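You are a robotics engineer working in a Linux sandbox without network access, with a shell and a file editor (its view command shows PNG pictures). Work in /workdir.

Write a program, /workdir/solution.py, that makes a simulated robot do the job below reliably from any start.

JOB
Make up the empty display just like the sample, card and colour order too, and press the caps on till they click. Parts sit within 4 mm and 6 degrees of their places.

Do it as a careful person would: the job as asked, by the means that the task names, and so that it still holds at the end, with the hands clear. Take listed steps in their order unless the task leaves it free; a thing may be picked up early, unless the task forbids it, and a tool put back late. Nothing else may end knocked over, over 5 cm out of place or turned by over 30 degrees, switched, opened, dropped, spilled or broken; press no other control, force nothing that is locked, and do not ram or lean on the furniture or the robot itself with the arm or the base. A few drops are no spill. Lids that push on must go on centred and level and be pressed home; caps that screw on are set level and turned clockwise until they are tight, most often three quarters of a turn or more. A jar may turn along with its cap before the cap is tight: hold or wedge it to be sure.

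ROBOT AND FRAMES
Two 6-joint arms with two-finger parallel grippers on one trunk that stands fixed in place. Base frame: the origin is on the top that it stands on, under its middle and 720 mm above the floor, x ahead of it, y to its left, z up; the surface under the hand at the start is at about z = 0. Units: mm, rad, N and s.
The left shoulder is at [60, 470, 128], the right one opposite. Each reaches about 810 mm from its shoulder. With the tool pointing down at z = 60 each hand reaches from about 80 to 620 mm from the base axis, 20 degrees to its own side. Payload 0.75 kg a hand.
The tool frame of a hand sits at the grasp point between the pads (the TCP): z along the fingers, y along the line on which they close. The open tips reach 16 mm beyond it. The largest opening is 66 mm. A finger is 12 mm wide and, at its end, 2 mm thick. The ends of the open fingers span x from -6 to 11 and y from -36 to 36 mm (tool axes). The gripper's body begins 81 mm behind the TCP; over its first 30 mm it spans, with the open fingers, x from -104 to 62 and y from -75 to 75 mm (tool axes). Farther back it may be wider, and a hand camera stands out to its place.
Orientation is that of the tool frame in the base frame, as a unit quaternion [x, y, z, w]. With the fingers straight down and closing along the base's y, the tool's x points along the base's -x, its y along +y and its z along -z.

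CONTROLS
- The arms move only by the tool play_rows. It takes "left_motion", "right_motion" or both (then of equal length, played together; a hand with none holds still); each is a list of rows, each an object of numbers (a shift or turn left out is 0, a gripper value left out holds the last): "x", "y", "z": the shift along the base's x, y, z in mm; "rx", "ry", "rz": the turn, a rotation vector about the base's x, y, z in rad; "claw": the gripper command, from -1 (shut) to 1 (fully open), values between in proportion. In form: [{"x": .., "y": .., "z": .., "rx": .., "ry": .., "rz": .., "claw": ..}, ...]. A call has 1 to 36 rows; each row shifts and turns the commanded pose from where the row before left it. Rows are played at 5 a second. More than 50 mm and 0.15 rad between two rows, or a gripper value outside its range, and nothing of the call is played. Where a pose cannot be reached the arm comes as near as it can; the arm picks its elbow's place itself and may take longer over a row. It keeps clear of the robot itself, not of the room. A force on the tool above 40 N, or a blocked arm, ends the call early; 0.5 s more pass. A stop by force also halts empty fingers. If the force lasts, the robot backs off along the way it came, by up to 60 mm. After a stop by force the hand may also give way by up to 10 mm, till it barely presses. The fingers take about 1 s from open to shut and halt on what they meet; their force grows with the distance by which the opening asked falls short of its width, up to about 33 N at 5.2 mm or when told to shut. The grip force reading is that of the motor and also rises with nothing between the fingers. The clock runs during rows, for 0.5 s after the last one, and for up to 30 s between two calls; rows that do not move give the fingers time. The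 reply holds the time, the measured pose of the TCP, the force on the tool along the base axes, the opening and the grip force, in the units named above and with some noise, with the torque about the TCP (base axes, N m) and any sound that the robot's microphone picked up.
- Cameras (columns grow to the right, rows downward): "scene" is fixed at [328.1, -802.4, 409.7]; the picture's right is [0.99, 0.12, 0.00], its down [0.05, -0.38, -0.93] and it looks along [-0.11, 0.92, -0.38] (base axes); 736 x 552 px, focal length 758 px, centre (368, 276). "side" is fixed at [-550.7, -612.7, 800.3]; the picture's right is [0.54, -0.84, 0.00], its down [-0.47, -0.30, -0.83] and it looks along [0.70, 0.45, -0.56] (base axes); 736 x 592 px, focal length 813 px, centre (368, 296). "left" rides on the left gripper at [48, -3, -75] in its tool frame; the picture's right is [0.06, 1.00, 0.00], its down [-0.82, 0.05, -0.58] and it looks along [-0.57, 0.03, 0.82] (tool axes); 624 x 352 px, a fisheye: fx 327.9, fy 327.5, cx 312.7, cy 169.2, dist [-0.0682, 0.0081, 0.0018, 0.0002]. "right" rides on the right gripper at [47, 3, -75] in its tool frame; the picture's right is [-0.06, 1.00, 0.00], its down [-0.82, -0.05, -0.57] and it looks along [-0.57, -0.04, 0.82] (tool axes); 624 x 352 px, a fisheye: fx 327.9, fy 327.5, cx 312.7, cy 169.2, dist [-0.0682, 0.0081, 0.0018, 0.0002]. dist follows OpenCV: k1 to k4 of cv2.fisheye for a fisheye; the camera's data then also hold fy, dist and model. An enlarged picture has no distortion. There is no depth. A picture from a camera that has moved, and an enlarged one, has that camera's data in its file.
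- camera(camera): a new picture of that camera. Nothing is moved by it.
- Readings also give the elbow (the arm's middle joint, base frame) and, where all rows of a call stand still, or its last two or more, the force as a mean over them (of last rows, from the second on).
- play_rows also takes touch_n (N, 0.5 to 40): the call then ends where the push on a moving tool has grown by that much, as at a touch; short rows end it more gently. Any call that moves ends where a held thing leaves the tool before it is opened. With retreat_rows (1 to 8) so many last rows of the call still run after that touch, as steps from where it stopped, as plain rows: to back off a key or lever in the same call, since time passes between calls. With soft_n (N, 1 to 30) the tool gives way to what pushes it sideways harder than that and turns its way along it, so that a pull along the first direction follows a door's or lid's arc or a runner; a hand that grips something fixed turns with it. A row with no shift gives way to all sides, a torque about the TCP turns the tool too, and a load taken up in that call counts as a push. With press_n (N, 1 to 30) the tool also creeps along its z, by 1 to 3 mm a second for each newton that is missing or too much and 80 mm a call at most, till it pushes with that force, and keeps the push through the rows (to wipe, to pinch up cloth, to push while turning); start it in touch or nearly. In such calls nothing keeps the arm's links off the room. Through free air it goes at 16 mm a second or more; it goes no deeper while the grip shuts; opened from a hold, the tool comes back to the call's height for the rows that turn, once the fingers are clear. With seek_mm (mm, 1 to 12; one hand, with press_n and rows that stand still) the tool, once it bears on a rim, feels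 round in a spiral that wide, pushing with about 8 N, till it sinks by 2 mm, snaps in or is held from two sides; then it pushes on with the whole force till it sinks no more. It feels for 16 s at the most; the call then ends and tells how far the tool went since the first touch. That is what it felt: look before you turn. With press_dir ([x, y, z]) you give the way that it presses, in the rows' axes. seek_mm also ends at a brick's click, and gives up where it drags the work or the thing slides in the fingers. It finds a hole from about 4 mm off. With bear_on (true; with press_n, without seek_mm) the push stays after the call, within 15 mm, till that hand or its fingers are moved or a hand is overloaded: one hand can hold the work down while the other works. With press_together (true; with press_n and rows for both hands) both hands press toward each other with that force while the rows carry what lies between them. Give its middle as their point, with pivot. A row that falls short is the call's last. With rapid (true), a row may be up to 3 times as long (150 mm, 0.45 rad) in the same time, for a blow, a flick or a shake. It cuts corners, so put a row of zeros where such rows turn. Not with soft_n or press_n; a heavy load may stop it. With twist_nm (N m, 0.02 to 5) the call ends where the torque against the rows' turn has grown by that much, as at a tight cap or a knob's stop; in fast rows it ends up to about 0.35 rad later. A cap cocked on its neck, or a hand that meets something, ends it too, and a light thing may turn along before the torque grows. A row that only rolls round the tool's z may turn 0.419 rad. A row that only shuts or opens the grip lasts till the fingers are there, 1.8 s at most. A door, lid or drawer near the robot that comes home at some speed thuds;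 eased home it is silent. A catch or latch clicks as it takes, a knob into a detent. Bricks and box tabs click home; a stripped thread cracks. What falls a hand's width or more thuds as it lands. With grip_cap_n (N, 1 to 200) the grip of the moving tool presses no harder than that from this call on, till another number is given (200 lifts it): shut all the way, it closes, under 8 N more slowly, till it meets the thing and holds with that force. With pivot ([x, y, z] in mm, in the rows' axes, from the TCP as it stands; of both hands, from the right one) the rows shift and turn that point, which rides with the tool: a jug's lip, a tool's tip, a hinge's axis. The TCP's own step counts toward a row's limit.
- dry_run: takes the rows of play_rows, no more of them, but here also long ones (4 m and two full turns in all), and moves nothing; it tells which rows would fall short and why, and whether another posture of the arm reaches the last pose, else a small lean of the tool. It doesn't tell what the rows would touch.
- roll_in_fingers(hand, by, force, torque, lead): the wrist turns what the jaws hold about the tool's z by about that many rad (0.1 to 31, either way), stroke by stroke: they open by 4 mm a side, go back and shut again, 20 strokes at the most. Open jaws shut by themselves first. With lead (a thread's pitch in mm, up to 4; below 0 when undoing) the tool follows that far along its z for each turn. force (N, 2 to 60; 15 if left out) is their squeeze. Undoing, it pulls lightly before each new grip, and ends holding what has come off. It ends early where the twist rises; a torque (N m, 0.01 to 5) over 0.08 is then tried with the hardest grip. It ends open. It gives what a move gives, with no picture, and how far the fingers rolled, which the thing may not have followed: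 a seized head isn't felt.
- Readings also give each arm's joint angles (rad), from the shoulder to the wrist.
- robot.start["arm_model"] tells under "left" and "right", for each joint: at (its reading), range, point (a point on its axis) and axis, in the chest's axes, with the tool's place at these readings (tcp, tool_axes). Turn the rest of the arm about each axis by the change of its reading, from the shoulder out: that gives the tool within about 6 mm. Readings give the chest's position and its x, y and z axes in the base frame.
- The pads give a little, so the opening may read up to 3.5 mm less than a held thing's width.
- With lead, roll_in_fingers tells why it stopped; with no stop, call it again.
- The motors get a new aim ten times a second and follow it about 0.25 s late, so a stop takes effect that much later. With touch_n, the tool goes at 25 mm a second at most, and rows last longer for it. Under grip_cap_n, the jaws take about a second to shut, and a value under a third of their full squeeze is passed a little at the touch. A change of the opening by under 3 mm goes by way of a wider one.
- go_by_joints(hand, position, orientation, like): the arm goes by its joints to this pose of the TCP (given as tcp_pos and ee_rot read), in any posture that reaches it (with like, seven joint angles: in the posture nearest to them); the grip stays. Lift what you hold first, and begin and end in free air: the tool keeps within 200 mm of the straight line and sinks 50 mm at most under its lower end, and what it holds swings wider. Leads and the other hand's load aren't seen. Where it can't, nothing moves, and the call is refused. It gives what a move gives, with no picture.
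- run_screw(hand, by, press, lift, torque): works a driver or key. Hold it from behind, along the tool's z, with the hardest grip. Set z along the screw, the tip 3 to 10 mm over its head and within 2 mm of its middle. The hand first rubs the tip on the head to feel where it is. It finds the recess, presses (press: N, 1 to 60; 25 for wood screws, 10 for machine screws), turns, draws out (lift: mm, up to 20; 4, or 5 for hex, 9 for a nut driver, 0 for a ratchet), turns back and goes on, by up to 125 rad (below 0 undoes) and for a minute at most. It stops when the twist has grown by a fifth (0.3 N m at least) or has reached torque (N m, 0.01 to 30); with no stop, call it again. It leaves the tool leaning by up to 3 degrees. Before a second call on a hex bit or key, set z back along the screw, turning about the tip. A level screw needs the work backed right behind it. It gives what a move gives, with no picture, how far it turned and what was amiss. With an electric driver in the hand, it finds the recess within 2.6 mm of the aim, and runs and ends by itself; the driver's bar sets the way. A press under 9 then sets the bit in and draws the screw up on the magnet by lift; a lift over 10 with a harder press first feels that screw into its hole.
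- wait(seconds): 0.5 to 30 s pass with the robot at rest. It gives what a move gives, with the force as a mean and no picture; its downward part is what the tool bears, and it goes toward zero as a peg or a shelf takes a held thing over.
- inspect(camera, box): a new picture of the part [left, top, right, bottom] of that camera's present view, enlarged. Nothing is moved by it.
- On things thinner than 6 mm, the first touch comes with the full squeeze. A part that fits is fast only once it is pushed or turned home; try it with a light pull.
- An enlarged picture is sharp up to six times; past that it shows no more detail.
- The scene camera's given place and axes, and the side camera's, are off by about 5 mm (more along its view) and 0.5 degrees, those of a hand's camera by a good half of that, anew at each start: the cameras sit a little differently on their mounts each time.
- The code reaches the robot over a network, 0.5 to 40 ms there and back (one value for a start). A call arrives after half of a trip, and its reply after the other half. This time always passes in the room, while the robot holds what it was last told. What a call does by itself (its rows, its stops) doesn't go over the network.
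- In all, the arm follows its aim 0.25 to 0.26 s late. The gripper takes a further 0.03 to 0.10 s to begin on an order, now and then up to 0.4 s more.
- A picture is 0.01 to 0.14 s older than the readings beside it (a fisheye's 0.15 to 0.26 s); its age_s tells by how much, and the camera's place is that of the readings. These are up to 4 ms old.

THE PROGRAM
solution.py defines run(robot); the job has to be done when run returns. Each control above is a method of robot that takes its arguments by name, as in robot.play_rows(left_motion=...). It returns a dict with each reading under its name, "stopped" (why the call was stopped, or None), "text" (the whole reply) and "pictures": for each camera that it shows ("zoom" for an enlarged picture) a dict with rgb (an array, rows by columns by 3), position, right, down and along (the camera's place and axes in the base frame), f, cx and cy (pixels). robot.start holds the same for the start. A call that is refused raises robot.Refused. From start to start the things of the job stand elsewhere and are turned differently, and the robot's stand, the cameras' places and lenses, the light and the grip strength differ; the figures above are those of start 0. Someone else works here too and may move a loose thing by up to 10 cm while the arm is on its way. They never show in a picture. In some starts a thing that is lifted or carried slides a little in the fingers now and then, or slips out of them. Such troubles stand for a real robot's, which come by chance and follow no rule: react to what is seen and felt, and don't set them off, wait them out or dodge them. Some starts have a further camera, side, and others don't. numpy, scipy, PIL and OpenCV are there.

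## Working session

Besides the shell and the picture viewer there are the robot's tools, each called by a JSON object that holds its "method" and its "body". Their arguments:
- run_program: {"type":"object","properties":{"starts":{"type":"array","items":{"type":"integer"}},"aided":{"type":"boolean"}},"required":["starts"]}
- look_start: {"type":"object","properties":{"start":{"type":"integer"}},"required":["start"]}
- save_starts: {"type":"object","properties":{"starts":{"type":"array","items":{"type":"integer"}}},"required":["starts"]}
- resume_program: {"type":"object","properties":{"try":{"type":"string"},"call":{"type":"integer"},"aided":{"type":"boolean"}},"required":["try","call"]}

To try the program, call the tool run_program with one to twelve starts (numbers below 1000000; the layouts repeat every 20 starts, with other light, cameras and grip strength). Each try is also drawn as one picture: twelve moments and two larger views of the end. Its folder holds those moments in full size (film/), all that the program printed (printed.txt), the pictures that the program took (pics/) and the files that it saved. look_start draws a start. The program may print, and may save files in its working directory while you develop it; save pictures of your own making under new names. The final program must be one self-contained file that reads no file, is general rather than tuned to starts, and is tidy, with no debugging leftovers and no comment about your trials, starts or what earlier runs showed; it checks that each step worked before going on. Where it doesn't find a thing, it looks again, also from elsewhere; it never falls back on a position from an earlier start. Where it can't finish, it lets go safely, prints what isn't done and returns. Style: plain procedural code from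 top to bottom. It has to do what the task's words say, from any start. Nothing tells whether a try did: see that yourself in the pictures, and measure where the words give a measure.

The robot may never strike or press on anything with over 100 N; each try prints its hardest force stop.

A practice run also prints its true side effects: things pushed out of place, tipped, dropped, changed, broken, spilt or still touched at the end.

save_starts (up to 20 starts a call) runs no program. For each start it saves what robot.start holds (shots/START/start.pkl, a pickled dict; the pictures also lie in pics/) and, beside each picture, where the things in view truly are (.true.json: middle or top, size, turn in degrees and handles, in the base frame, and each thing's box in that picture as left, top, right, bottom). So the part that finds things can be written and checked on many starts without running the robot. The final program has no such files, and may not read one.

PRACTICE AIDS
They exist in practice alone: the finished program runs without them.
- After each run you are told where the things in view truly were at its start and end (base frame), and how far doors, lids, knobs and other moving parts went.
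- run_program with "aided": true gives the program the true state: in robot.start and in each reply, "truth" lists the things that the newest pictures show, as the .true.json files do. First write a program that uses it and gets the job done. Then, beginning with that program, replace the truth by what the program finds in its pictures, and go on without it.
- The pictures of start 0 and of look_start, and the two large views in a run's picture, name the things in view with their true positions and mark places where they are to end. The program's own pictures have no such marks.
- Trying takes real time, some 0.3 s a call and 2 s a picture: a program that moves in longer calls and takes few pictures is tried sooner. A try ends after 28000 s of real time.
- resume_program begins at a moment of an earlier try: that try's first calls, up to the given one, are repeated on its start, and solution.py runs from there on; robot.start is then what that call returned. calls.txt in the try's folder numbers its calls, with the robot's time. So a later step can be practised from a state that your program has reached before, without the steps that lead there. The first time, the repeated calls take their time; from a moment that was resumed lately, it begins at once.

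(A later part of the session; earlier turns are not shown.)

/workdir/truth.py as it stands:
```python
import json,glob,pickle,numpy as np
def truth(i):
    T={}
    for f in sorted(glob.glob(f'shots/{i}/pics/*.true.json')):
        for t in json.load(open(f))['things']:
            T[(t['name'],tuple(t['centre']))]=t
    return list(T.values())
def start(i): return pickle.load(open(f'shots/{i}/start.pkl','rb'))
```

View /workdir/v/sc2.png

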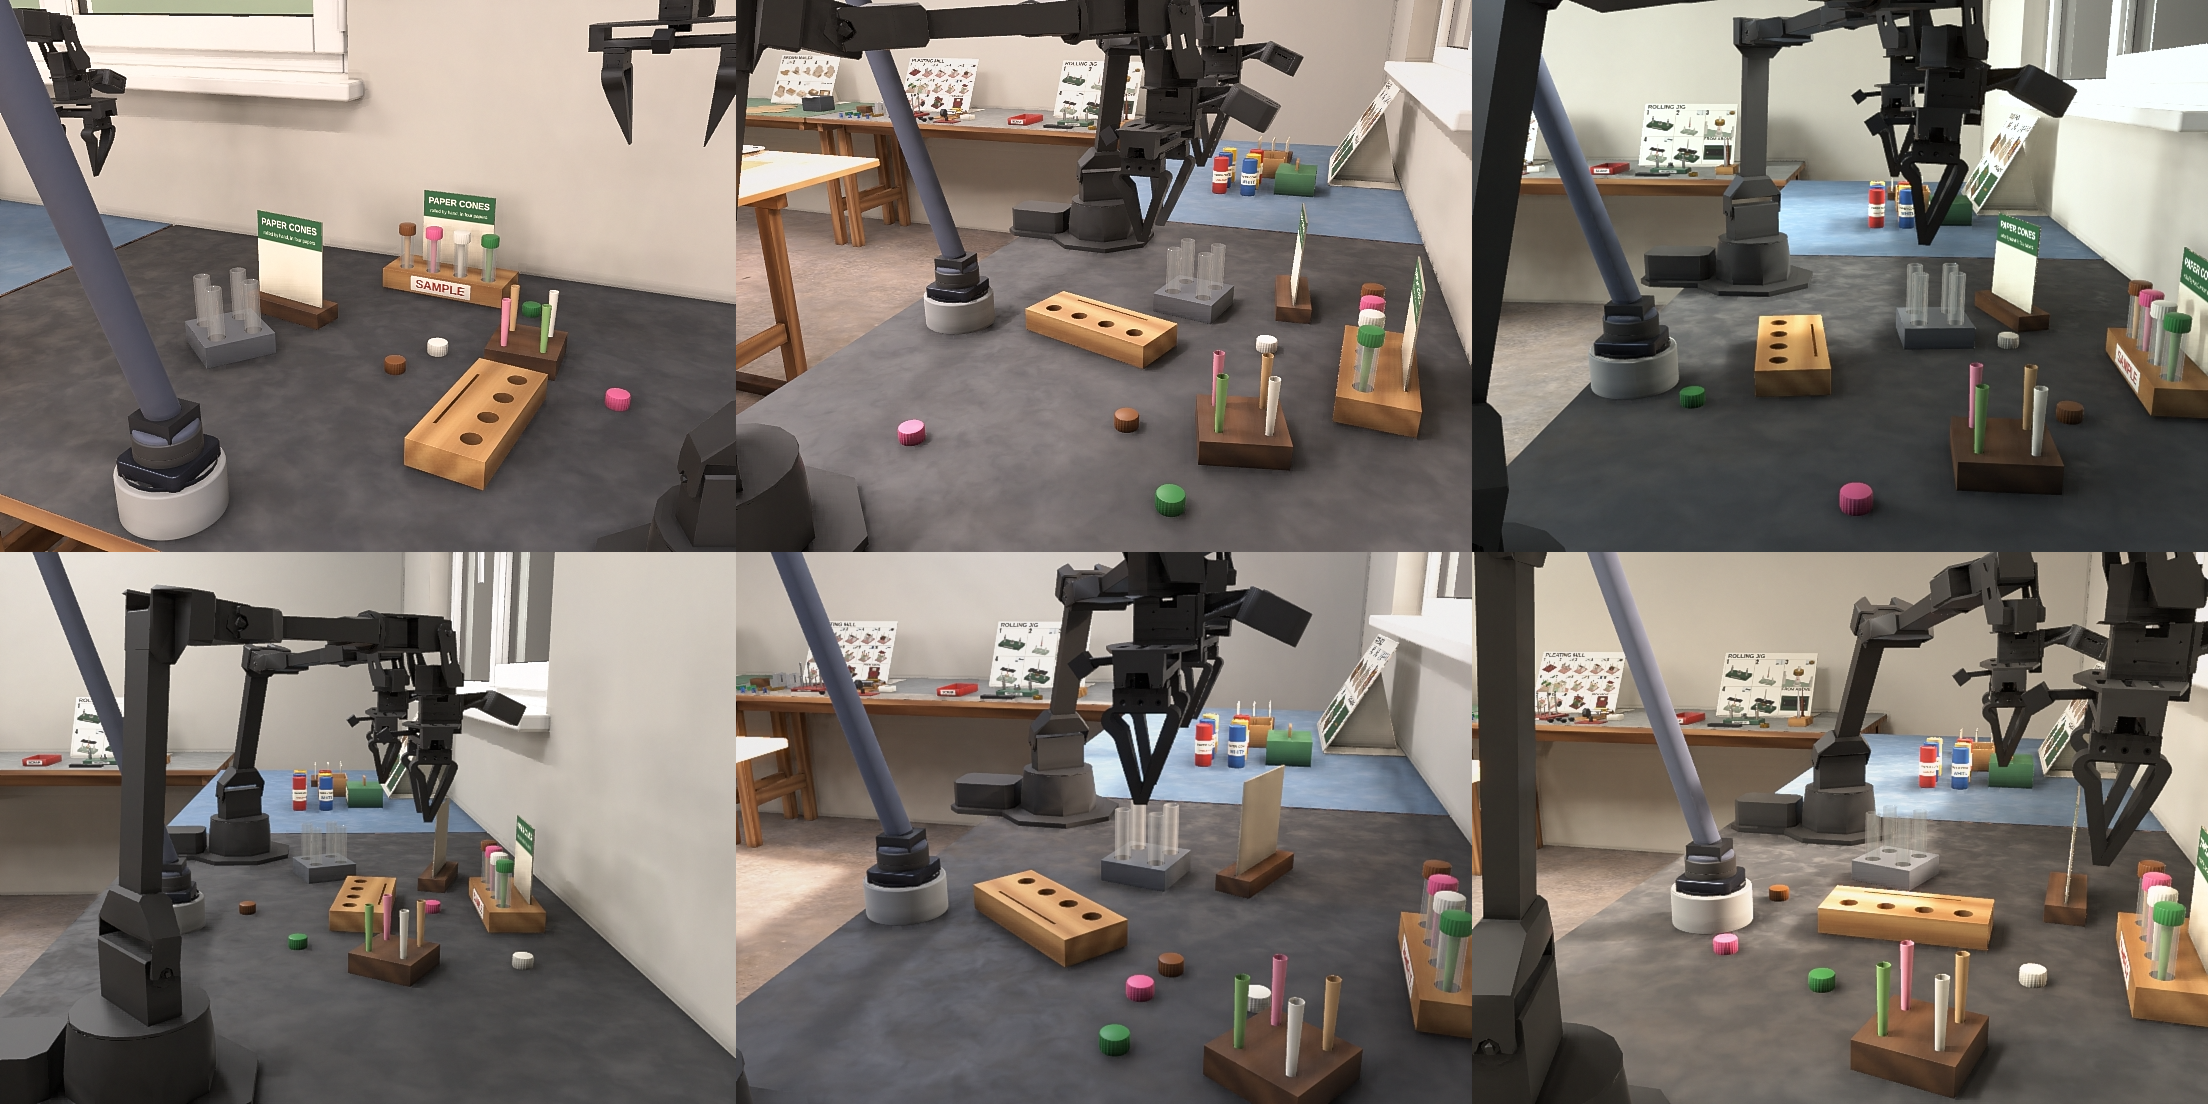

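{"method": "look_start", "body": {"start": 2}}

```text
time: 0.0
left_tcp_pos: [289.9, 10.7, 222.0]
left_ee_rot: [0.001, 1.0, 0.006, -0.003]
left_ft_force: [0.5, -1.7, 0.8]
left_ft_torque: [0.03, 0.0, 0.0]
left_opening: 66.1
left_grip_force: 0.0
left_joint angles: [1.107, 0.661, 0.0, 0.592, 0.0, 1.902, 1.103]
left_elbow: [164.5, 261.2, 328.8]
right_tcp_pos: [273.5, -225.3, 327.5]
right_ee_rot: [-0.001, 1.0, -0.003, -0.004]
right_ft_force: [0.2, 0.5, 0.3]
right_ft_torque: [0.01, -0.02, 0.01]
right_opening: 65.9
right_grip_force: 0.0
right_joint angles: [0.853, -0.056, 0.0, 1.3, 0.002, 1.908, 0.852]
right_elbow: [90.6, -437.1, 429.6]
chest position: [-0.0, -0.0, 127.8]
chest axes: [[1.0, -0.0002, 0.0], [0.0002, 1.0, 0.0], [0.0, 0.0, 1.0]]
pictures: runs/002_start2/pics/000_scene.png, runs/002_start2/pics/000_right.png, runs/002_start2/pics/000_left.png, runs/002_start2/pics/000_side.png
```

```bash
cd /workdir; cat > geo.py <<'E'
import numpy as np, cv2
from scipy.spatial.transform import Rotation as Rot
def camR(p): return np.array([p['right'],p['down'],p['along']],float)
def proj(p,X,R=None,C=None):
    R=camR(p) if R is None else R; C=np.array(p['position']) if C is None else C
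    Y=(np.asarray(X,float)-C)@R.T
    if p.get('model')=='fisheye':
        r=np.hypot(Y[...,0],Y[...,1])+1e-12; th=np.arctan2(r,Y[...,2]); k=p['dist']; t2=th*th
        d=th*(1+t2*(k[0]+t2*(k[1]+t2*(k[2]+t2*k[3]))))
        return np.stack([p['cx']+p['f']*d*Y[...,0]/r,p['cy']+p['fy']*d*Y[...,1]/r],-1)
    return np.stack([p['cx']+p['f']*Y[...,0]/Y[...,2],p['cy']+p['f']*Y[...,1]/Y[...,2]],-1)
def boxlines(t,n=12):
    c=np.array(t['centre']);s=np.array(t['size'])/2;R=Rot.from_euler('z',t['yaw'],degrees=True).as_matrix()
    L=[]
    for ax in range(3):
        o=[a for a in range(3) if a!=ax]
        for i in(-1,1):
            for j in(-1,1):
                P=np.zeros((n,3));P[:,ax]=np.linspace(-1,1,n);P[:,o[0]]=i;P[:,o[1]]=j
                L.append((P*s)@R.T+c)
    return L
E
python3 -c "
from truth import *; from geo import *
from PIL import Image
W=np.zeros((352*3,624*3,3),np.uint8)
k=0
for i in (0,1,2,4,5,7,9,13,19):
    s=start(i);p=s['pictures']['left' if k%2==0 else 'right'];im=p['rgb'].copy()
    for t in truth(i):
        if 'tube'==t['name'][-4:] or 'cone'==t['name'][-4:]: continue
        for L in boxlines(t):
            cv2.polylines(im,[np.round(proj(p,L)*16).astype(np.int32)],False,(0,255,255),1,cv2.LINE_AA,4)
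    W[k//3*352:k//3*352+352,k%3*624:k%3*624+624]=im;k+=1
Image.fromarray(W).save('v/a.png')
"
```

```text
(no output)
```

View /workdir/v/a.png

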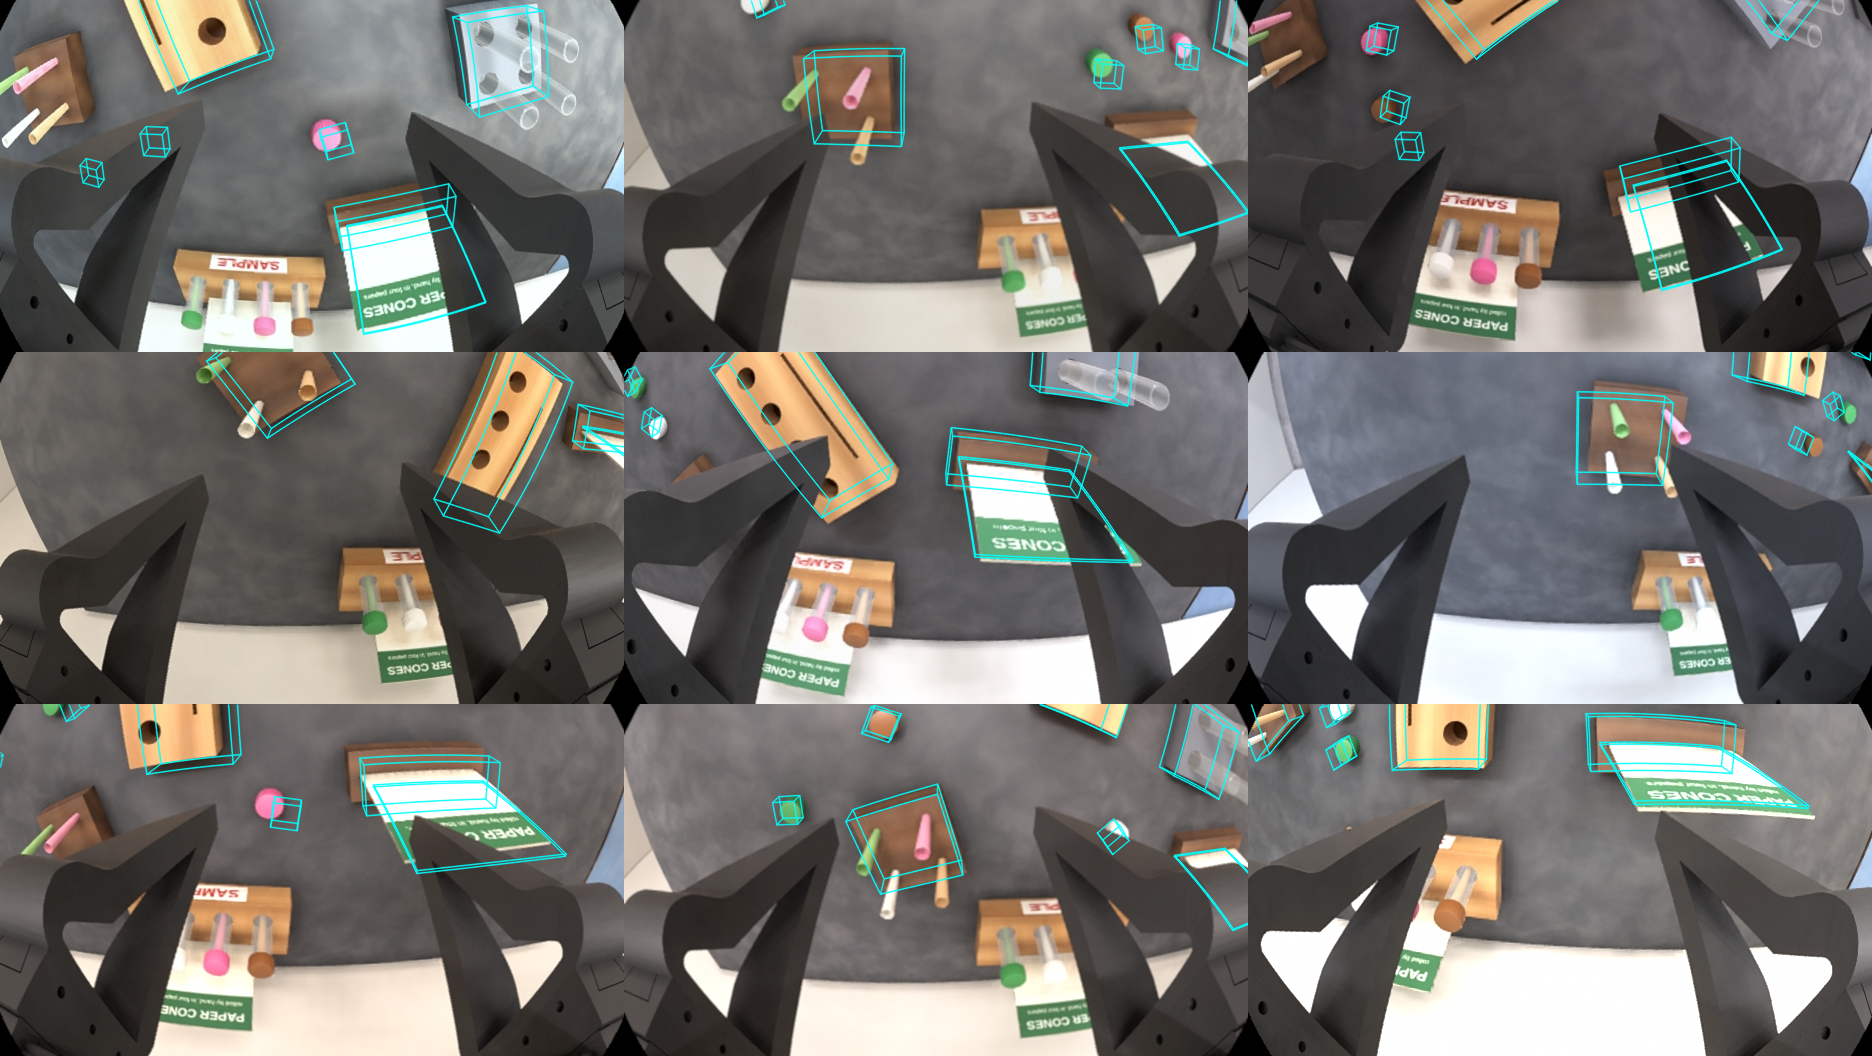

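```bash
cd /workdir; python3 -c "
from truth import *; from geo import *
np.set_printoptions(precision=3,suppress=True,linewidth=200)
for i in range(0,20,2):
    s=start(i)
    for h in('left','right'):
        p=s['pictures'][h];R=Rot.from_quat(s[h+'_ee_rot']).as_matrix();t=np.array(s[h+'_tcp_pos'])
        print(i,h,np.round(R.T@(p['position']-t),1),R.T@p['right'],R.T@p['along'],p['f'],p['fy'],p['cx'],p['cy'],p['dist'],p['rgb'].shape, proj(p,[t+R@np.array([0,-33,16]),t+R@np.array([0,33,16])]).round().ravel())
for i in range(20):
    s=start(i); print(i,{c:(p['rgb'].shape[:2],p['f']) for c,p in s['pictures'].items()})
"

```

```text
0 left [ 47.2  -3.6 -75.5] [0.058 0.998 0.   ] [-0.576  0.033  0.817] 327.9 327.5 312.7 169.2 [-0.068  0.008  0.002  0.   ] (352, 624, 3) [213. 121. 415. 131.]
0 right [ 47.8   2.  -75. ] [-0.061  0.998 -0.   ] [-0.575 -0.035  0.818] 327.9 327.5 312.7 169.2 [-0.068  0.008  0.002  0.   ] (352, 624, 3) [215. 134. 417. 123.]
2 left [ 46.7  -2.6 -75.6] [ 0.059  0.998 -0.   ] [-0.575  0.034  0.818] 327.9 327.5 312.7 169.2 [-0.068  0.008  0.002  0.   ] (352, 624, 3) [210. 120. 413. 130.]
2 right [ 47.    2.5 -74.5] [-0.062  0.998  0.002] [-0.575 -0.037  0.817] 327.9 327.5 312.7 169.2 [-0.068  0.008  0.002  0.   ] (352, 624, 3) [213. 132. 417. 121.]
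4 left [ 47.8  -2.1 -75.6] [ 0.06   0.998 -0.   ] [-0.572  0.035  0.819] 327.9 327.5 312.7 169.2 [-0.068  0.008  0.002  0.   ] (352, 624, 3) [209. 123. 410. 134.]
4 right [ 47.3   3.2 -75.1] [-0.06   0.998 -0.   ] [-0.572 -0.034  0.819] 327.9 327.5 312.7 169.2 [-0.068  0.008  0.002  0.   ] (352, 624, 3) [211. 133. 414. 123.]
6 left [ 47.   -2.  -75.5] [ 0.06   0.998 -0.003] [-0.574  0.037  0.818] 327.9 327.5 312.7 169.2 [-0.068  0.008  0.002  0.   ] (352, 624, 3) [207. 121. 410. 131.]
6 right [ 46.9   3.  -74.7] [-0.059  0.998 -0.001] [-0.574 -0.033  0.818] 327.9 327.5 312.7 169.2 [-0.068  0.008  0.002  0.   ] (352, 624, 3) [211. 132. 414. 122.]
8 left [ 48.4  -2.3 -75.5] [ 0.061  0.998 -0.   ] [-0.575  0.035  0.818] 327.9 327.5 312.7 169.2 [-0.068  0.008  0.002  0.   ] (352, 624, 3) [209. 124. 410. 135.]
8 right [ 47.4   3.6 -74.8] [-0.058  0.998 -0.001] [-0.573 -0.032  0.819] 327.9 327.5 312.7 169.2 [-0.068  0.008  0.002  0.   ] (352, 624, 3) [210. 134. 412. 123.]
10 left [ 48.4  -3.4 -75.6] [ 0.06   0.998 -0.   ] [-0.573  0.035  0.819] 327.9 327.5 312.7 169.2 [-0.068  0.008  0.002  0.   ] (352, 624, 3) [213. 125. 413. 135.]
10 right [ 48.3   2.9 -74.8] [-0.06   0.998  0.001] [-0.573 -0.035  0.819] 327.9 327.5 312.7 169.2 [-0.068  0.008  0.002  0.   ] (352, 624, 3) [213. 136. 415. 125.]
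12 left [ 48.1  -2.5 -75.9] [ 0.06   0.998 -0.002] [-0.573  0.036  0.819] 327.9 327.5 312.7 169.2 [-0.068  0.008  0.002  0.   ] (352, 624, 3) [210. 123. 411. 134.]
12 right [ 47.7   3.7 -74.7] [-0.059  0.998 -0.   ] [-0.574 -0.034  0.818] 327.9 327.5 312.7 169.2 [-0.068  0.008  0.002  0.   ] (352, 624, 3) [210. 134. 412. 124.]
14 left [ 47.1  -3.3 -75.5] [ 0.06   0.998 -0.001] [-0.576  0.035  0.817] 327.9 327.5 312.7 169.2 [-0.068  0.008  0.002  0.   ] (352, 624, 3) [212. 120. 414. 131.]
14 right [ 47.3   2.5 -74.5] [-0.06   0.998 -0.   ] [-0.575 -0.035  0.818] 327.9 327.5 312.7 169.2 [-0.068  0.008  0.002  0.   ] (352, 624, 3) [213. 133. 416. 123.]
16 left [ 48.4  -3.3 -75.5] [ 0.059  0.998 -0.001] [-0.573  0.034  0.819] 327.9 327.5 312.7 169.2 [-0.068  0.008  0.002  0.   ] (352, 624, 3) [213. 125. 413. 135.]
16 right [ 48.2   2.9 -74.8] [-0.061  0.998  0.002] [-0.573 -0.036  0.819] 327.9 327.5 312.7 169.2 [-0.068  0.008  0.002  0.   ] (352, 624, 3) [213. 136. 415. 125.]
18 left [ 46.8  -2.4 -75.8] [ 0.06   0.998 -0.002] [-0.573  0.036  0.819] 327.9 327.5 312.7 169.2 [-0.068  0.008  0.002  0.   ] (352, 624, 3) [209. 120. 411. 131.]
18 right [ 47.1   2.6 -75. ] [-0.059  0.998 -0.002] [-0.574 -0.033  0.818] 327.9 327.5 312.7 169.2 [-0.068  0.008  0.002  0.   ] (352, 624, 3) [212. 132. 415. 122.]
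0 {'scene': ((552, 736), 758.3), 'right': ((352, 624), 327.9), 'left': ((352, 624), 327.9), 'side': ((592, 736), 813.3)}
1 {'scene': ((552, 736), 708.7), 'right': ((352, 624), 327.9), 'left': ((352, 624), 327.9), 'side': ((592, 736), 685.0)}
2 {'scene': ((552, 736), 718.7), 'right': ((352, 624), 327.9), 'left': ((352, 624), 327.9), 'side': ((592, 736), 766.3)}
3 {'scene': ((552, 736), 758.3), 'right': ((352, 624), 327.9), 'left': ((352, 624), 327.9), 'side': ((592, 736), 813.3)}
4 {'scene': ((552, 736), 755.2), 'right': ((352, 624), 327.9), 'left': ((352, 624), 327.9), 'side': ((592, 736), 705.3)}
5 {'scene': ((552, 736), 739.7), 'right': ((352, 624), 327.9), 'left': ((352, 624), 327.9), 'side': ((592, 736), 813.3)}
6 {'scene': ((552, 736), 758.3), 'right': ((352, 624), 327.9), 'left': ((352, 624), 327.9), 'side': ((592, 736), 813.3)}
7 {'scene': ((552, 736), 672.6), 'right': ((352, 624), 327.9), 'left': ((352, 624), 327.9), 'side': ((592, 736), 754.6)}
8 {'scene': ((552, 736), 758.3), 'right': ((352, 624), 327.9), 'left': ((352, 624), 327.9), 'side': ((592, 736), 585.2)}
9 {'scene': ((552, 736), 739.7), 'right': ((352, 624), 327.9), 'left': ((352, 624), 327.9), 'side': ((592, 736), 696.4)}
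10 {'scene': ((552, 736), 758.3), 'right': ((352, 624), 327.9), 'left': ((352, 624), 327.9), 'side': ((592, 736), 813.3)}
11 {'scene': ((552, 736), 742.3), 'right': ((352, 624), 327.9), 'left': ((352, 624), 327.9), 'side': ((592, 736), 785.4)}
12 {'scene': ((552, 736), 741.4), 'right': ((352, 624), 327.9), 'left': ((352, 624), 327.9), 'side': ((592, 736), 613.2)}
13 {'scene': ((552, 736), 659.0), 'right': ((352, 624), 327.9), 'left': ((352, 624), 327.9), 'side': ((592, 736), 813.3)}
14 {'scene': ((552, 736), 727.2), 'right': ((352, 624), 327.9), 'left': ((352, 624), 327.9), 'side': ((592, 736), 813.3)}
15 {'scene': ((552, 736), 758.3), 'right': ((352, 624), 327.9), 'left': ((352, 624), 327.9), 'side': ((592, 736), 746.4)}
16 {'scene': ((552, 736), 755.7), 'right': ((352, 624), 327.9), 'left': ((352, 624), 327.9), 'side': ((592, 736), 699.6)}
17 {'scene': ((552, 736), 758.3), 'right': ((352, 624), 327.9), 'left': ((352, 624), 327.9), 'side': ((592, 736), 813.3)}
18 {'scene': ((552, 736), 729.7), 'right': ((352, 624), 327.9), 'left': ((352, 624), 327.9), 'side': ((592, 736), 717.7)}
19 {'scene': ((552, 736), 723.7), 'right': ((352, 624), 327.9), 'left': ((352, 624), 327.9), 'side': ((592, 736), 720.4)}
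```

```bash
cd /workdir; cat > solution.py <<'E'
import numpy as np, pickle, os, time
def run(robot):
    print(os.getcwd(), dir(robot))
    print([ (t['name'],t['centre']) for t in robot.start.get('truth',[])])
    t0=time.time()
    r=robot.inspect(camera='scene',box=[480,200,660,380]); print(r['text']); print({k:(v if k!='rgb' else v.shape) for k,v in r['pictures']['zoom'].items()})
    r=robot.inspect(camera='scene',box=[200,250,330,370])
    r=robot.inspect(camera='scene',box=[530,350,690,500])
    r=robot.inspect(camera='scene',box=[290,320,470,420])
    r=robot.inspect(camera='left',box=[150,0,450,250]); print(r['text']); print({k:(v if k!='rgb' else v.shape) for k,v in r['pictures']['zoom'].items()})
    r=robot.inspect(camera='left',box=[0,0,624,352]); print(r['text']); print({k:(v if k!='rgb' else v.shape) for k,v in r['pictures']['zoom'].items()})
    print(time.time()-t0); t0=time.time()
    r=robot.play_rows(left_motion=[{'z':5,'claw':-1}]*5); print(r['text']); print(r.keys(), r['pictures'].keys())
    print(time.time()-t0); t0=time.time()
    r=robot.camera(camera='left'); print(r['text'])
    print(time.time()-t0); t0=time.time()
    r=robot.dry_run(left_motion=[{'y':-200}]); print(r)
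    r=robot.wait(seconds=1); print(r['text'])
E
```

```text
(no output)
```

{"method": "run_program", "body": {"starts": [2], "aided": true}}

```text
start 2: the program ran to its end; ended at 3 s after 10 calls; force stops 0; side effects: none; picture: runs/003_start2/film.png
truly, at the start (base frame, mm): display block middle [222.0, -4.0, 17.0], turned -52.0 degrees; header card middle [444.0, 163.0, 79.0], turned -70.0 degrees; clear tube middle [188.0, 260.0, 52.0], turned -123.0 degrees; brown cone middle [294.0, -261.0, 48.0], turned -73.0 degrees; clear tube middle [161.0, 218.0, 52.0], turned -123.0 degrees; pink cone middle [246.0, -276.0, 48.0], turned -73.0 degrees; clear tube middle [230.0, 233.0, 52.0], turned -123.0 degrees; white cone middle [309.0, -309.0, 48.0], turned -73.0 degrees; clear tube middle [203.0, 191.0, 52.0], turned -123.0 degrees; green cone middle [261.0, -323.0, 48.0], turned -73.0 degrees; brown cap middle [373.0, -158.0, 8.0], turned -20.0 degrees; pink cap middle [296.0, -163.0, 8.0], turned -107.0 degrees; white cap middle [421.0, -148.0, 8.0], turned -91.0 degrees; green cap middle [80.0, -84.0, 8.0], turned -90.0 degrees; card holder middle [442.0, 162.0, 12.0], turned -70.0 degrees; tube rack middle [195.0, 225.0, 15.0], turned -123.0 degrees
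truly, at the end (base frame, mm): display block middle [222.0, -4.0, 17.0], turned -52.0 degrees; header card middle [444.0, 163.0, 79.0], turned -70.0 degrees; clear tube middle [188.0, 260.0, 52.0], turned -123.0 degrees; brown cone middle [294.0, -261.0, 48.0], turned -73.0 degrees; clear tube middle [161.0, 218.0, 52.0], turned -123.0 degrees; pink cone middle [246.0, -276.0, 48.0], turned -73.0 degrees; clear tube middle [230.0, 233.0, 52.0], turned -123.0 degrees; white cone middle [309.0, -309.0, 48.0], turned -73.0 degrees; clear tube middle [203.0, 191.0, 52.0], turned -123.0 degrees; green cone middle [261.0, -323.0, 48.0], turned -73.0 degrees; brown cap middle [373.0, -158.0, 8.0], turned -20.0 degrees; pink cap middle [296.0, -163.0, 8.0], turned -107.0 degrees; white cap middle [421.0, -148.0, 8.0], turned -91.0 degrees; green cap middle [80.0, -84.0, 8.0], turned -90.0 degrees; card holder middle [442.0, 162.0, 12.0], turned -70.0 degrees; cone rack middle [277.0, -292.0, 14.0], turned -73.0 degrees
.0, 48.0], 'size': [12.0, 12.0, 84.0], 'yaw': -73.0, 'tilt': 0, 'foot_top_z': [6.0, 90.0]}, {'name': 'clear tube', 'centre': [161.0, 218.0, 52.0], 'size': [22.0, 22.0, 94.0], 'yaw': -123.0, 'tilt': 0, 'foot_top_z': [5.0, 99.0]}, {'name': 'pink cone', 'centre': [246.0, -276.0, 48.0], 'size': [12.0, 12.0, 84.0], 'yaw': -73.0, 'tilt': 0, 'foot_top_z': [6.0, 90.0]}, {'name': 'clear tube', 'centre': [230.0, 233.0, 52.0], 'size': [22.0, 22.0, 94.0], 'yaw': -123.0, 'tilt': 0, 'foot_top_z': [5.0, 99.0]}, {'name': 'white cone', 'centre': [309.0, -309.0, 48.0], 'size': [12.0, 12.0, 84.0], 'yaw': -73.0, 'tilt': 0, 'foot_top_z': [6.0, 90.0]}, {'name': 'clear tube', 'centre': [203.0, 191.0, 52.0], 'size': [22.0, 22.0, 94.0], 'yaw': -123.0, 'tilt': 0, 'foot_top_z': [5.0, 99.0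]}, {'name': 'green cone', 'centre': [261.0, -323.0, 48.0], 'size': [12.0, 12.0, 84.0], 'yaw': -73.0, 'tilt': 0, 'foot_top_z': [6.0, 90.0]}, {'name': 'brown cap', 'centre': [373.0, -158.0, 8.0], 'size': [26.0, 26.0, 16.0], 'yaw': -20.0, 'tilt': 0, 'foot_top_z': [0.0, 16.0]}, {'name': 'pink cap', 'centre': [296.0, -163.0, 8.0], 'size': [26.0, 26.0, 16.0], 'yaw': -107.0, 'tilt': 0, 'foot_top_z': [0.0, 16.0]}, {'name': 'white cap', 'centre': [421.0, -148.0, 8.0], 'size': [26.0, 26.0, 16.0], 'yaw': -91.0, 'tilt': 0, 'foot_top_z': [0.0, 16.0]}, {'name': 'green cap', 'centre': [80.0, -84.0, 8.0], 'size': [26.0, 26.0, 16.0], 'yaw': -90.0, 'tilt': 0, 'foot_top_z': [0.0, 16.0]}, {'name': 'card holder', 'centre': [442.0, 162.0, 12.0], 'size': [140.0, 50.0, 24.0], 'yaw': -70.0, 'tilt': 0, 'foot_top_z': [0.0, 24.0]}, {'name': 'cone rack', 'centre': [277.0, -292.0, 14.0], 'size': [90.0, 90.0, 28.0], 'yaw': -73.0, 'tilt': 0, 'foot_top_z': [0.0, 28.0]}], 'pictures': {}}
time: 3.5
left_tcp_pos: [289.5, 11.7, 251.5]
left_ee_rot: [0.001, 1.0, 0.0, 0.0]
left_ft_force: [0.5, -0.1, 0.6]
left_mean force: [-0.43, -0.25, 1.1]
left_ft_torque: [-0.08, -0.11, 0.03]
left_opening: 0.0
left_grip_force: 25.1
left_joint angles: [1.107, 0.801, 0.0, 0.216, 0.0, 2.122, 1.103]
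left_elbow: [177.1, 238.7, 294.9]
right_tcp_pos: [273.6, -225.2, 327.5]
right_ee_rot: [-0.001, 1.0, -0.003, -0.004]
right_ft_force: [-0.3, -0.6, 0.0]
right_mean force: [-0.09, 0.23, 0.07]
right_ft_torque: [0.0, 0.03, 0.0]
right_opening: 65.9
right_grip_force: 0.0
right_joint angles: [0.853, -0.056, 0.0, 1.3, 0.002, 1.908, 0.852]
right_elbow: [90.6, -437.1, 429.6]
chest position: [-0.0, -0.0, 127.8]
chest axes: [[1.0, 0.0, 0.0], [0.0, 1.0, 0.0], [0.0, 0.0, 1.0]]
```

```bash
cd /workdir; ls -la runs/003_start2 runs/003_start2/pics; cat runs/003_start2/calls.txt; cut -c1-420 runs/003_start2/printed.txt | grep -v -E '^(left|right|chest)_? ?' 
```

```text
runs/003_start2:
total 880
drwxr-xr-x 4 agent agent   4096 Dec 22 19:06 .
drwxr-xr-x 4 agent agent   4096 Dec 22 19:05 ..
-rw-r--r-- 1 agent agent    159 Jan  1  1970 calls.txt
drwxr-xr-x 2 agent agent   4096 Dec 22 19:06 film
-rw-r--r-- 1 agent agent 866748 Jan  1  1970 film.png
drwxr-xr-x 2 agent agent   4096 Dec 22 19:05 pics
-rw-r--r-- 1 agent agent   6567 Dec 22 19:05 printed.txt
-rw-r--r-- 1 agent agent   1216 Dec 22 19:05 solution.py

runs/003_start2/pics:
total 4560
drwxr-xr-x 2 agent agent   4096 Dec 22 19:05 .
drwxr-xr-x 4 agent agent   4096 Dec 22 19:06 ..
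-rw-r--r-- 1 agent agent    267 Jan  1  1970 000_left.json
-rw-r--r-- 1 agent agent 264801 Jan  1  1970 000_left.png
-rw-r--r-- 1 agent agent    274 Jan  1  1970 000_right.json
-rw-r--r-- 1 agent agent 252846 Jan  1  1970 000_right.png
-rw-r--r-- 1 agent agent    196 Jan  1  1970 000_scene.json
-rw-r--r-- 1 agent agent 543092 Jan  1  1970 000_scene.png
-rw-r--r-- 1 agent agent    192 Jan  1  1970 000_side.json
-rw-r--r-- 1 agent agent 605417 Jan  1  1970 000_side.png
-rw-r--r-- 1 agent agent    199 Jan  1  1970 001_zoom.json
-rw-r--r-- 1 agent agent 480300 Jan  1  1970 001_zoom.png
-rw-r--r-- 1 agent agent    198 Jan  1  1970 002_zoom.json
-rw-r--r-- 1 agent agent 447962 Jan  1  1970 002_zoom.png
-rw-r--r-- 1 agent agent    200 Jan  1  1970 003_zoom.json
-rw-r--r-- 1 agent agent 444791 Jan  1  1970 003_zoom.png
-rw-r--r-- 1 agent agent    199 Jan  1  1970 004_zoom.json
-rw-r--r-- 1 agent agent 432887 Jan  1  1970 004_zoom.png
-rw-r--r-- 1 agent agent    190 Jan  1  1970 005_zoom.json
-rw-r--r-- 1 agent agent 430745 Jan  1  1970 005_zoom.png
-rw-r--r-- 1 agent agent    190 Jan  1  1970 006_zoom.json
-rw-r--r-- 1 agent agent 443432 Jan  1  1970 006_zoom.png
-rw-r--r-- 1 agent agent    268 Jan  1  1970 008_left.json
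-rw-r--r-- 1 agent agent 247469 Jan  1  1970 008_left.png
1 0.1 s inspect
2 0.1 s inspect
3 0.2 s inspect
4 0.2 s inspect
5 0.3 s inspect
6 0.3 s inspect
7 1.9 s play_rows
8 1.9 s camera
9 1.9 s dry_run
10 3.5 s wait
/workdir/runs/003_start2 ['Refused', '__class__', '__delattr__', '__dict__', '__dir__', '__doc__', '__eq__', '__firstlineno__', '__format__', '__ge__', '__getattr__', '__getattribute__', '__getstate__', '__gt__', '__hash__', '__init__', '__init_subclass__', '__le__', '__lt__', '__module__', '__ne__', '__new__', '__reduce__', '__reduce_ex__', '__repr__', '__setattr__', '__sizeof__', '__static_attributes__', '__str__',
[('display block', [222.0, -4.0, 17.0]), ('header card', [444.0, 163.0, 79.0]), ('clear tube', [188.0, 260.0, 52.0]), ('brown cone', [294.0, -261.0, 48.0]), ('clear tube', [161.0, 218.0, 52.0]), ('pink cone', [246.0, -276.0, 48.0]), ('clear tube', [230.0, 233.0, 52.0]), ('white cone', [309.0, -309.0, 48.0]), ('clear tube', [203.0, 191.0, 52.0]), ('green cone', [261.0, -323.0, 48.0]), ('brown cap', [373.0, -158.0, 8.0
3.07 times; it has an f, cx and cy of its own
{'position': array([-337.9, -607.3,  431.8]), 'right': array([ 0.7399, -0.6727,  0.    ]), 'down': array([-0.2144, -0.2358, -0.9478]), 'along': array([ 0.6377,  0.7013, -0.3187]), 'f': 2204.0, 'cx': -251.5, 'cy': 233.1, 'age_s': 0.043, 'rgb': (552, 736, 3)}
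1.65 times; it has an f, cx and cy of its own
{'position': array([243.6,   7.3, 297.8]), 'right': array([-0.057 ,  0.9983,  0.0126]), 'down': array([0.8197, 0.0397, 0.5715]), 'along': array([ 0.57  ,  0.0429, -0.8205]), 'f': 542.4, 'cx': 344.4, 'cy': 414.5, 'age_s': 0.188, 'rgb': (624, 624, 3)}
0.44 times; it has an f, cx and cy of its own
{'position': array([243.6,   7.3, 297.8]), 'right': array([-0.057 ,  0.9983,  0.0126]), 'down': array([0.8197, 0.0396, 0.5715]), 'along': array([ 0.57  ,  0.0429, -0.8205]), 'f': 145.5, 'cx': 311.8, 'cy': 311.8, 'age_s': 0.172, 'rgb': (624, 624, 3)}
4.061808109283447
time: 1.9
dict_keys(['stopped', 'text', 'time', 'left_tcp_pos', 'left_ee_rot', 'left_ft_force', 'left_ft_torque', 'left_opening', 'left_grip_force', 'left_joint angles', 'left_elbow', 'right_tcp_pos', 'right_ee_rot', 'right_ft_force', 'right_ft_torque', 'right_opening', 'right_grip_force', 'right_joint angles', 'right_elbow', "left joints allow a turn about the tool's z of", 'chest position', 'chest axes', 'truth', 'pictures']
0.774385929107666
taken
0.9093570709228516
{'stopped': None, 'text': 'left hand would fall short: row 1 (row 1: joint 5 at its end (1 is at the shoulder); short by 202.0 mm and 0.0 rad; no clear posture reaches the last pose from here)', 'left hand would fall short': 'row 1 (row 1: joint 5 at its end (1 is at the shoulder); short by 202.0 mm and 0.0 rad; no clear posture reaches the last pose from here)', 'truth': [{'name': 'display block', 'centre': [222.0, 
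time: 3.5
```

```bash
cd /workdir; cat > mont.py <<'E'
import sys
from PIL import Image
def mont(files,out,cols=3,scale=1.0):
    ims=[Image.open(f).convert('RGB') if isinstance(f,str) else Image.fromarray(f) for f in files]
    ims=[i.resize((int(i.width*scale),int(i.height*scale)),Image.LANCZOS) for i in ims]
    w=max(i.width for i in ims);h=max(i.height for i in ims)
    W=Image.new('RGB',(w*min(cols,len(ims)),h*((len(ims)+cols-1)//cols)))
    for k,i in enumerate(ims): W.paste(i,(k%cols*w,k//cols*h))
    W.save(out)
if __name__=='__main__': mont(sys.argv[4:],sys.argv[1],int(sys.argv[2]),float(sys.argv[3]))
E
python3 mont.py v/a.png 3 0.9 runs/003_start2/pics/00[1-5]_zoom.png runs/003_start2/pics/008_left.png; grep -E "joints allow|times" runs/003_start2/printed.txt | cut -c1-200
```

```text
3.07 times; it has an f, cx and cy of its own
1.65 times; it has an f, cx and cy of its own
0.44 times; it has an f, cx and cy of its own
left joints allow a turn about the tool's z of: [0.0, 0.0]
dict_keys(['stopped', 'text', 'time', 'left_tcp_pos', 'left_ee_rot', 'left_ft_force', 'left_ft_torque', 'left_opening', 'left_grip_force', 'left_joint angles', 'left_elbow', 'right_tcp_pos', 'right_ee
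```

View /workdir/v/a.png

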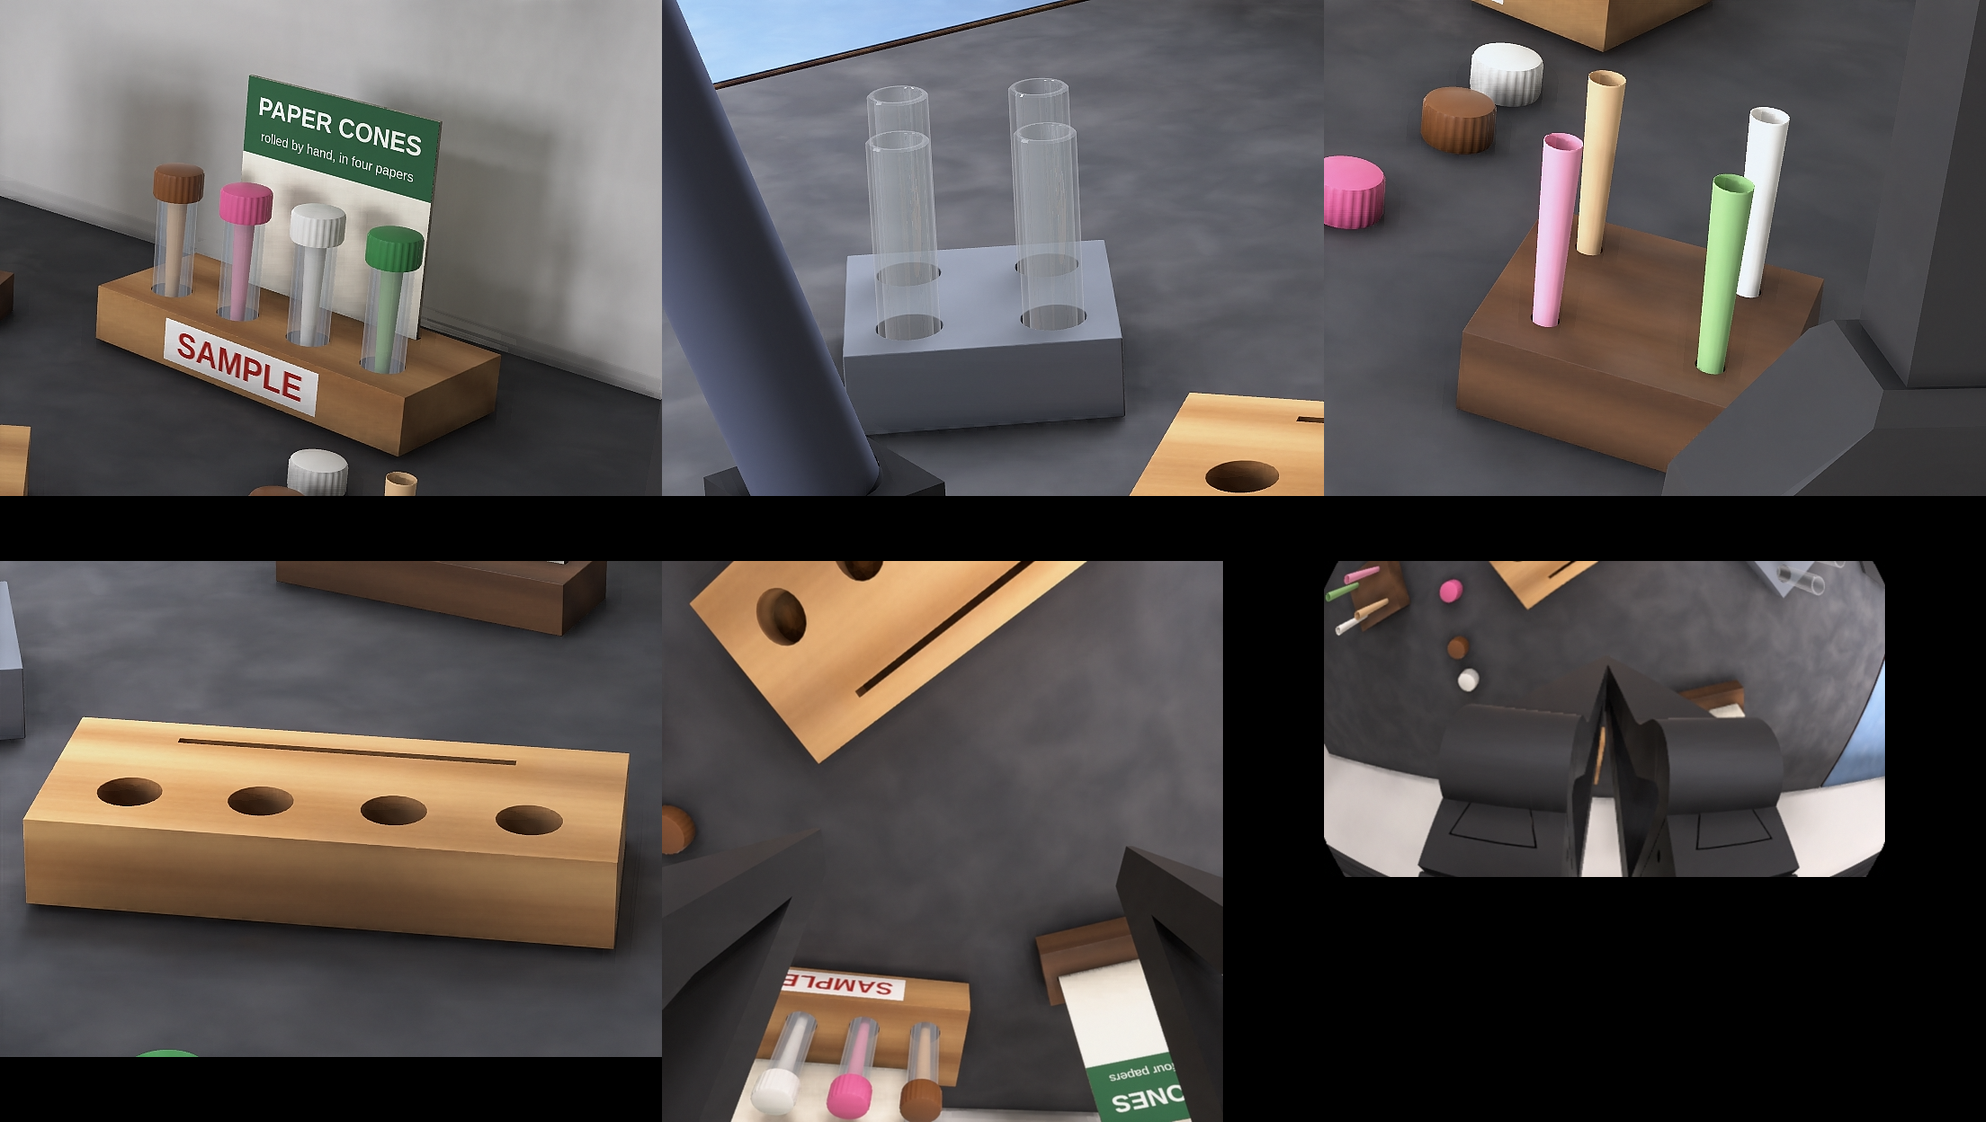

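```bash
cd /workdir; cat >> geo.py <<'E'
import json
from PIL import Image
def loadpic(f):
    p=json.load(open(f.replace('.png','.json')))
    for k in('position','right','down','along'): p[k]=np.array(p[k])
    p['rgb']=np.array(Image.open(f).convert('RGB')); return p
def Rz(a): return Rot.from_euler('z',a).as_matrix()
def rectify(p,R,C,c,yaw,z,w,h,s=4):
    u,v=np.meshgrid((np.arange(int(w*s))+.5)/s-w/2,h/2-(np.arange(int(h*s))+.5)/s)
    X=np.stack([u,v,np.full_like(u,z)],-1)@Rz(yaw).T+[c[0],c[1],0]
    q=proj(p,X,R,C).astype(np.float32)
    return cv2.remap(p['rgb'],q[...,0]-.5,q[...,1]-.5,cv2.INTER_CUBIC)
E
python3 -c "
from geo import *
from scipy.optimize import least_squares
p=loadpic('runs/003_start2/pics/004_zoom.png')
g=p['rgb'].astype(np.float32); f=g[...,0]-g[...,2]
# corners clicked (montage/0.9)
pts=np.array([[83,717.5],[629,754],[618,862],[24,820],[27,903],[614,948]],float); pts[:,1]-=561; pts/=0.9
X=np.array([[-100,42.5,34],[100,42.5,34],[100,-42.5,34],[-100,-42.5,34],[-100,-42.5,0],[100,-42.5,0]])@Rz(np.radians(-52)).T+[222,-4,0]
def RC(x): return camR(p)@Rot.from_rotvec(x[:3]).as_matrix(),p['position']+x[3:]
r=least_squares(lambda x:np.r_[(proj(p,X,*RC(x))-pts).ravel(),x[:3]/.02,x[3:]/10],np.zeros(6));print(r.x,r.fun.round(1))
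im=rectify(p,*RC(r.x),[222,-4],np.radians(-52),34,220,100,8)
Image.fromarray(im).save('v/a.png')
m=((im[...,0]<150)&(im[...,0].astype(int)-im[...,2]>10)).astype(np.uint8)
n,l,st,ce=cv2.connectedComponentsWithStats(m)
for s,c in zip(st,ce):
    if 2000<s[4]<60000: print(s[0]/8-110,(s[0]+s[2])/8-110,50-s[1]/8,50-(s[1]+s[3])/8,c[0]/8-110,50-c[1]/8,s[4]/64)
"
```

```text
[-5.76814749e-03  2.24135760e-03  5.73141290e-03 -2.03256424e+01
 -4.52648395e+00 -3.08053563e+00] [ 0.4 -0.8 -0.6 -1.6 -0.6 -2.8  0.4 -3.5  0.8  4.1 -0.4  4.5 -0.3  0.1
  0.3 -2.  -0.5 -0.3]
-100.5 102.5 43.125 -50.0 35.57110013207455 14.210934060558628 319.421875
-60.875 61.25 29.25 24.75 0.5290394262819405 27.067729201037004 464.078125
-80.375 -57.625 -6.375 -29.5 -69.13705435417884 -17.816398792129363 401.015625
-34.25 -11.5 -6.375 -29.5 -22.97933225818838 -17.896018123872054 406.921875
11.75 34.625 -6.375 -29.75 23.133724691733903 -17.975557543005024 410.5625
57.875 80.75 -6.625 -29.875 69.2281221382784 -18.14004788614163 409.5
-56.875 96.25 -44.75 -50.0 16.05065764947109 -47.43512337480777 670.59375
```

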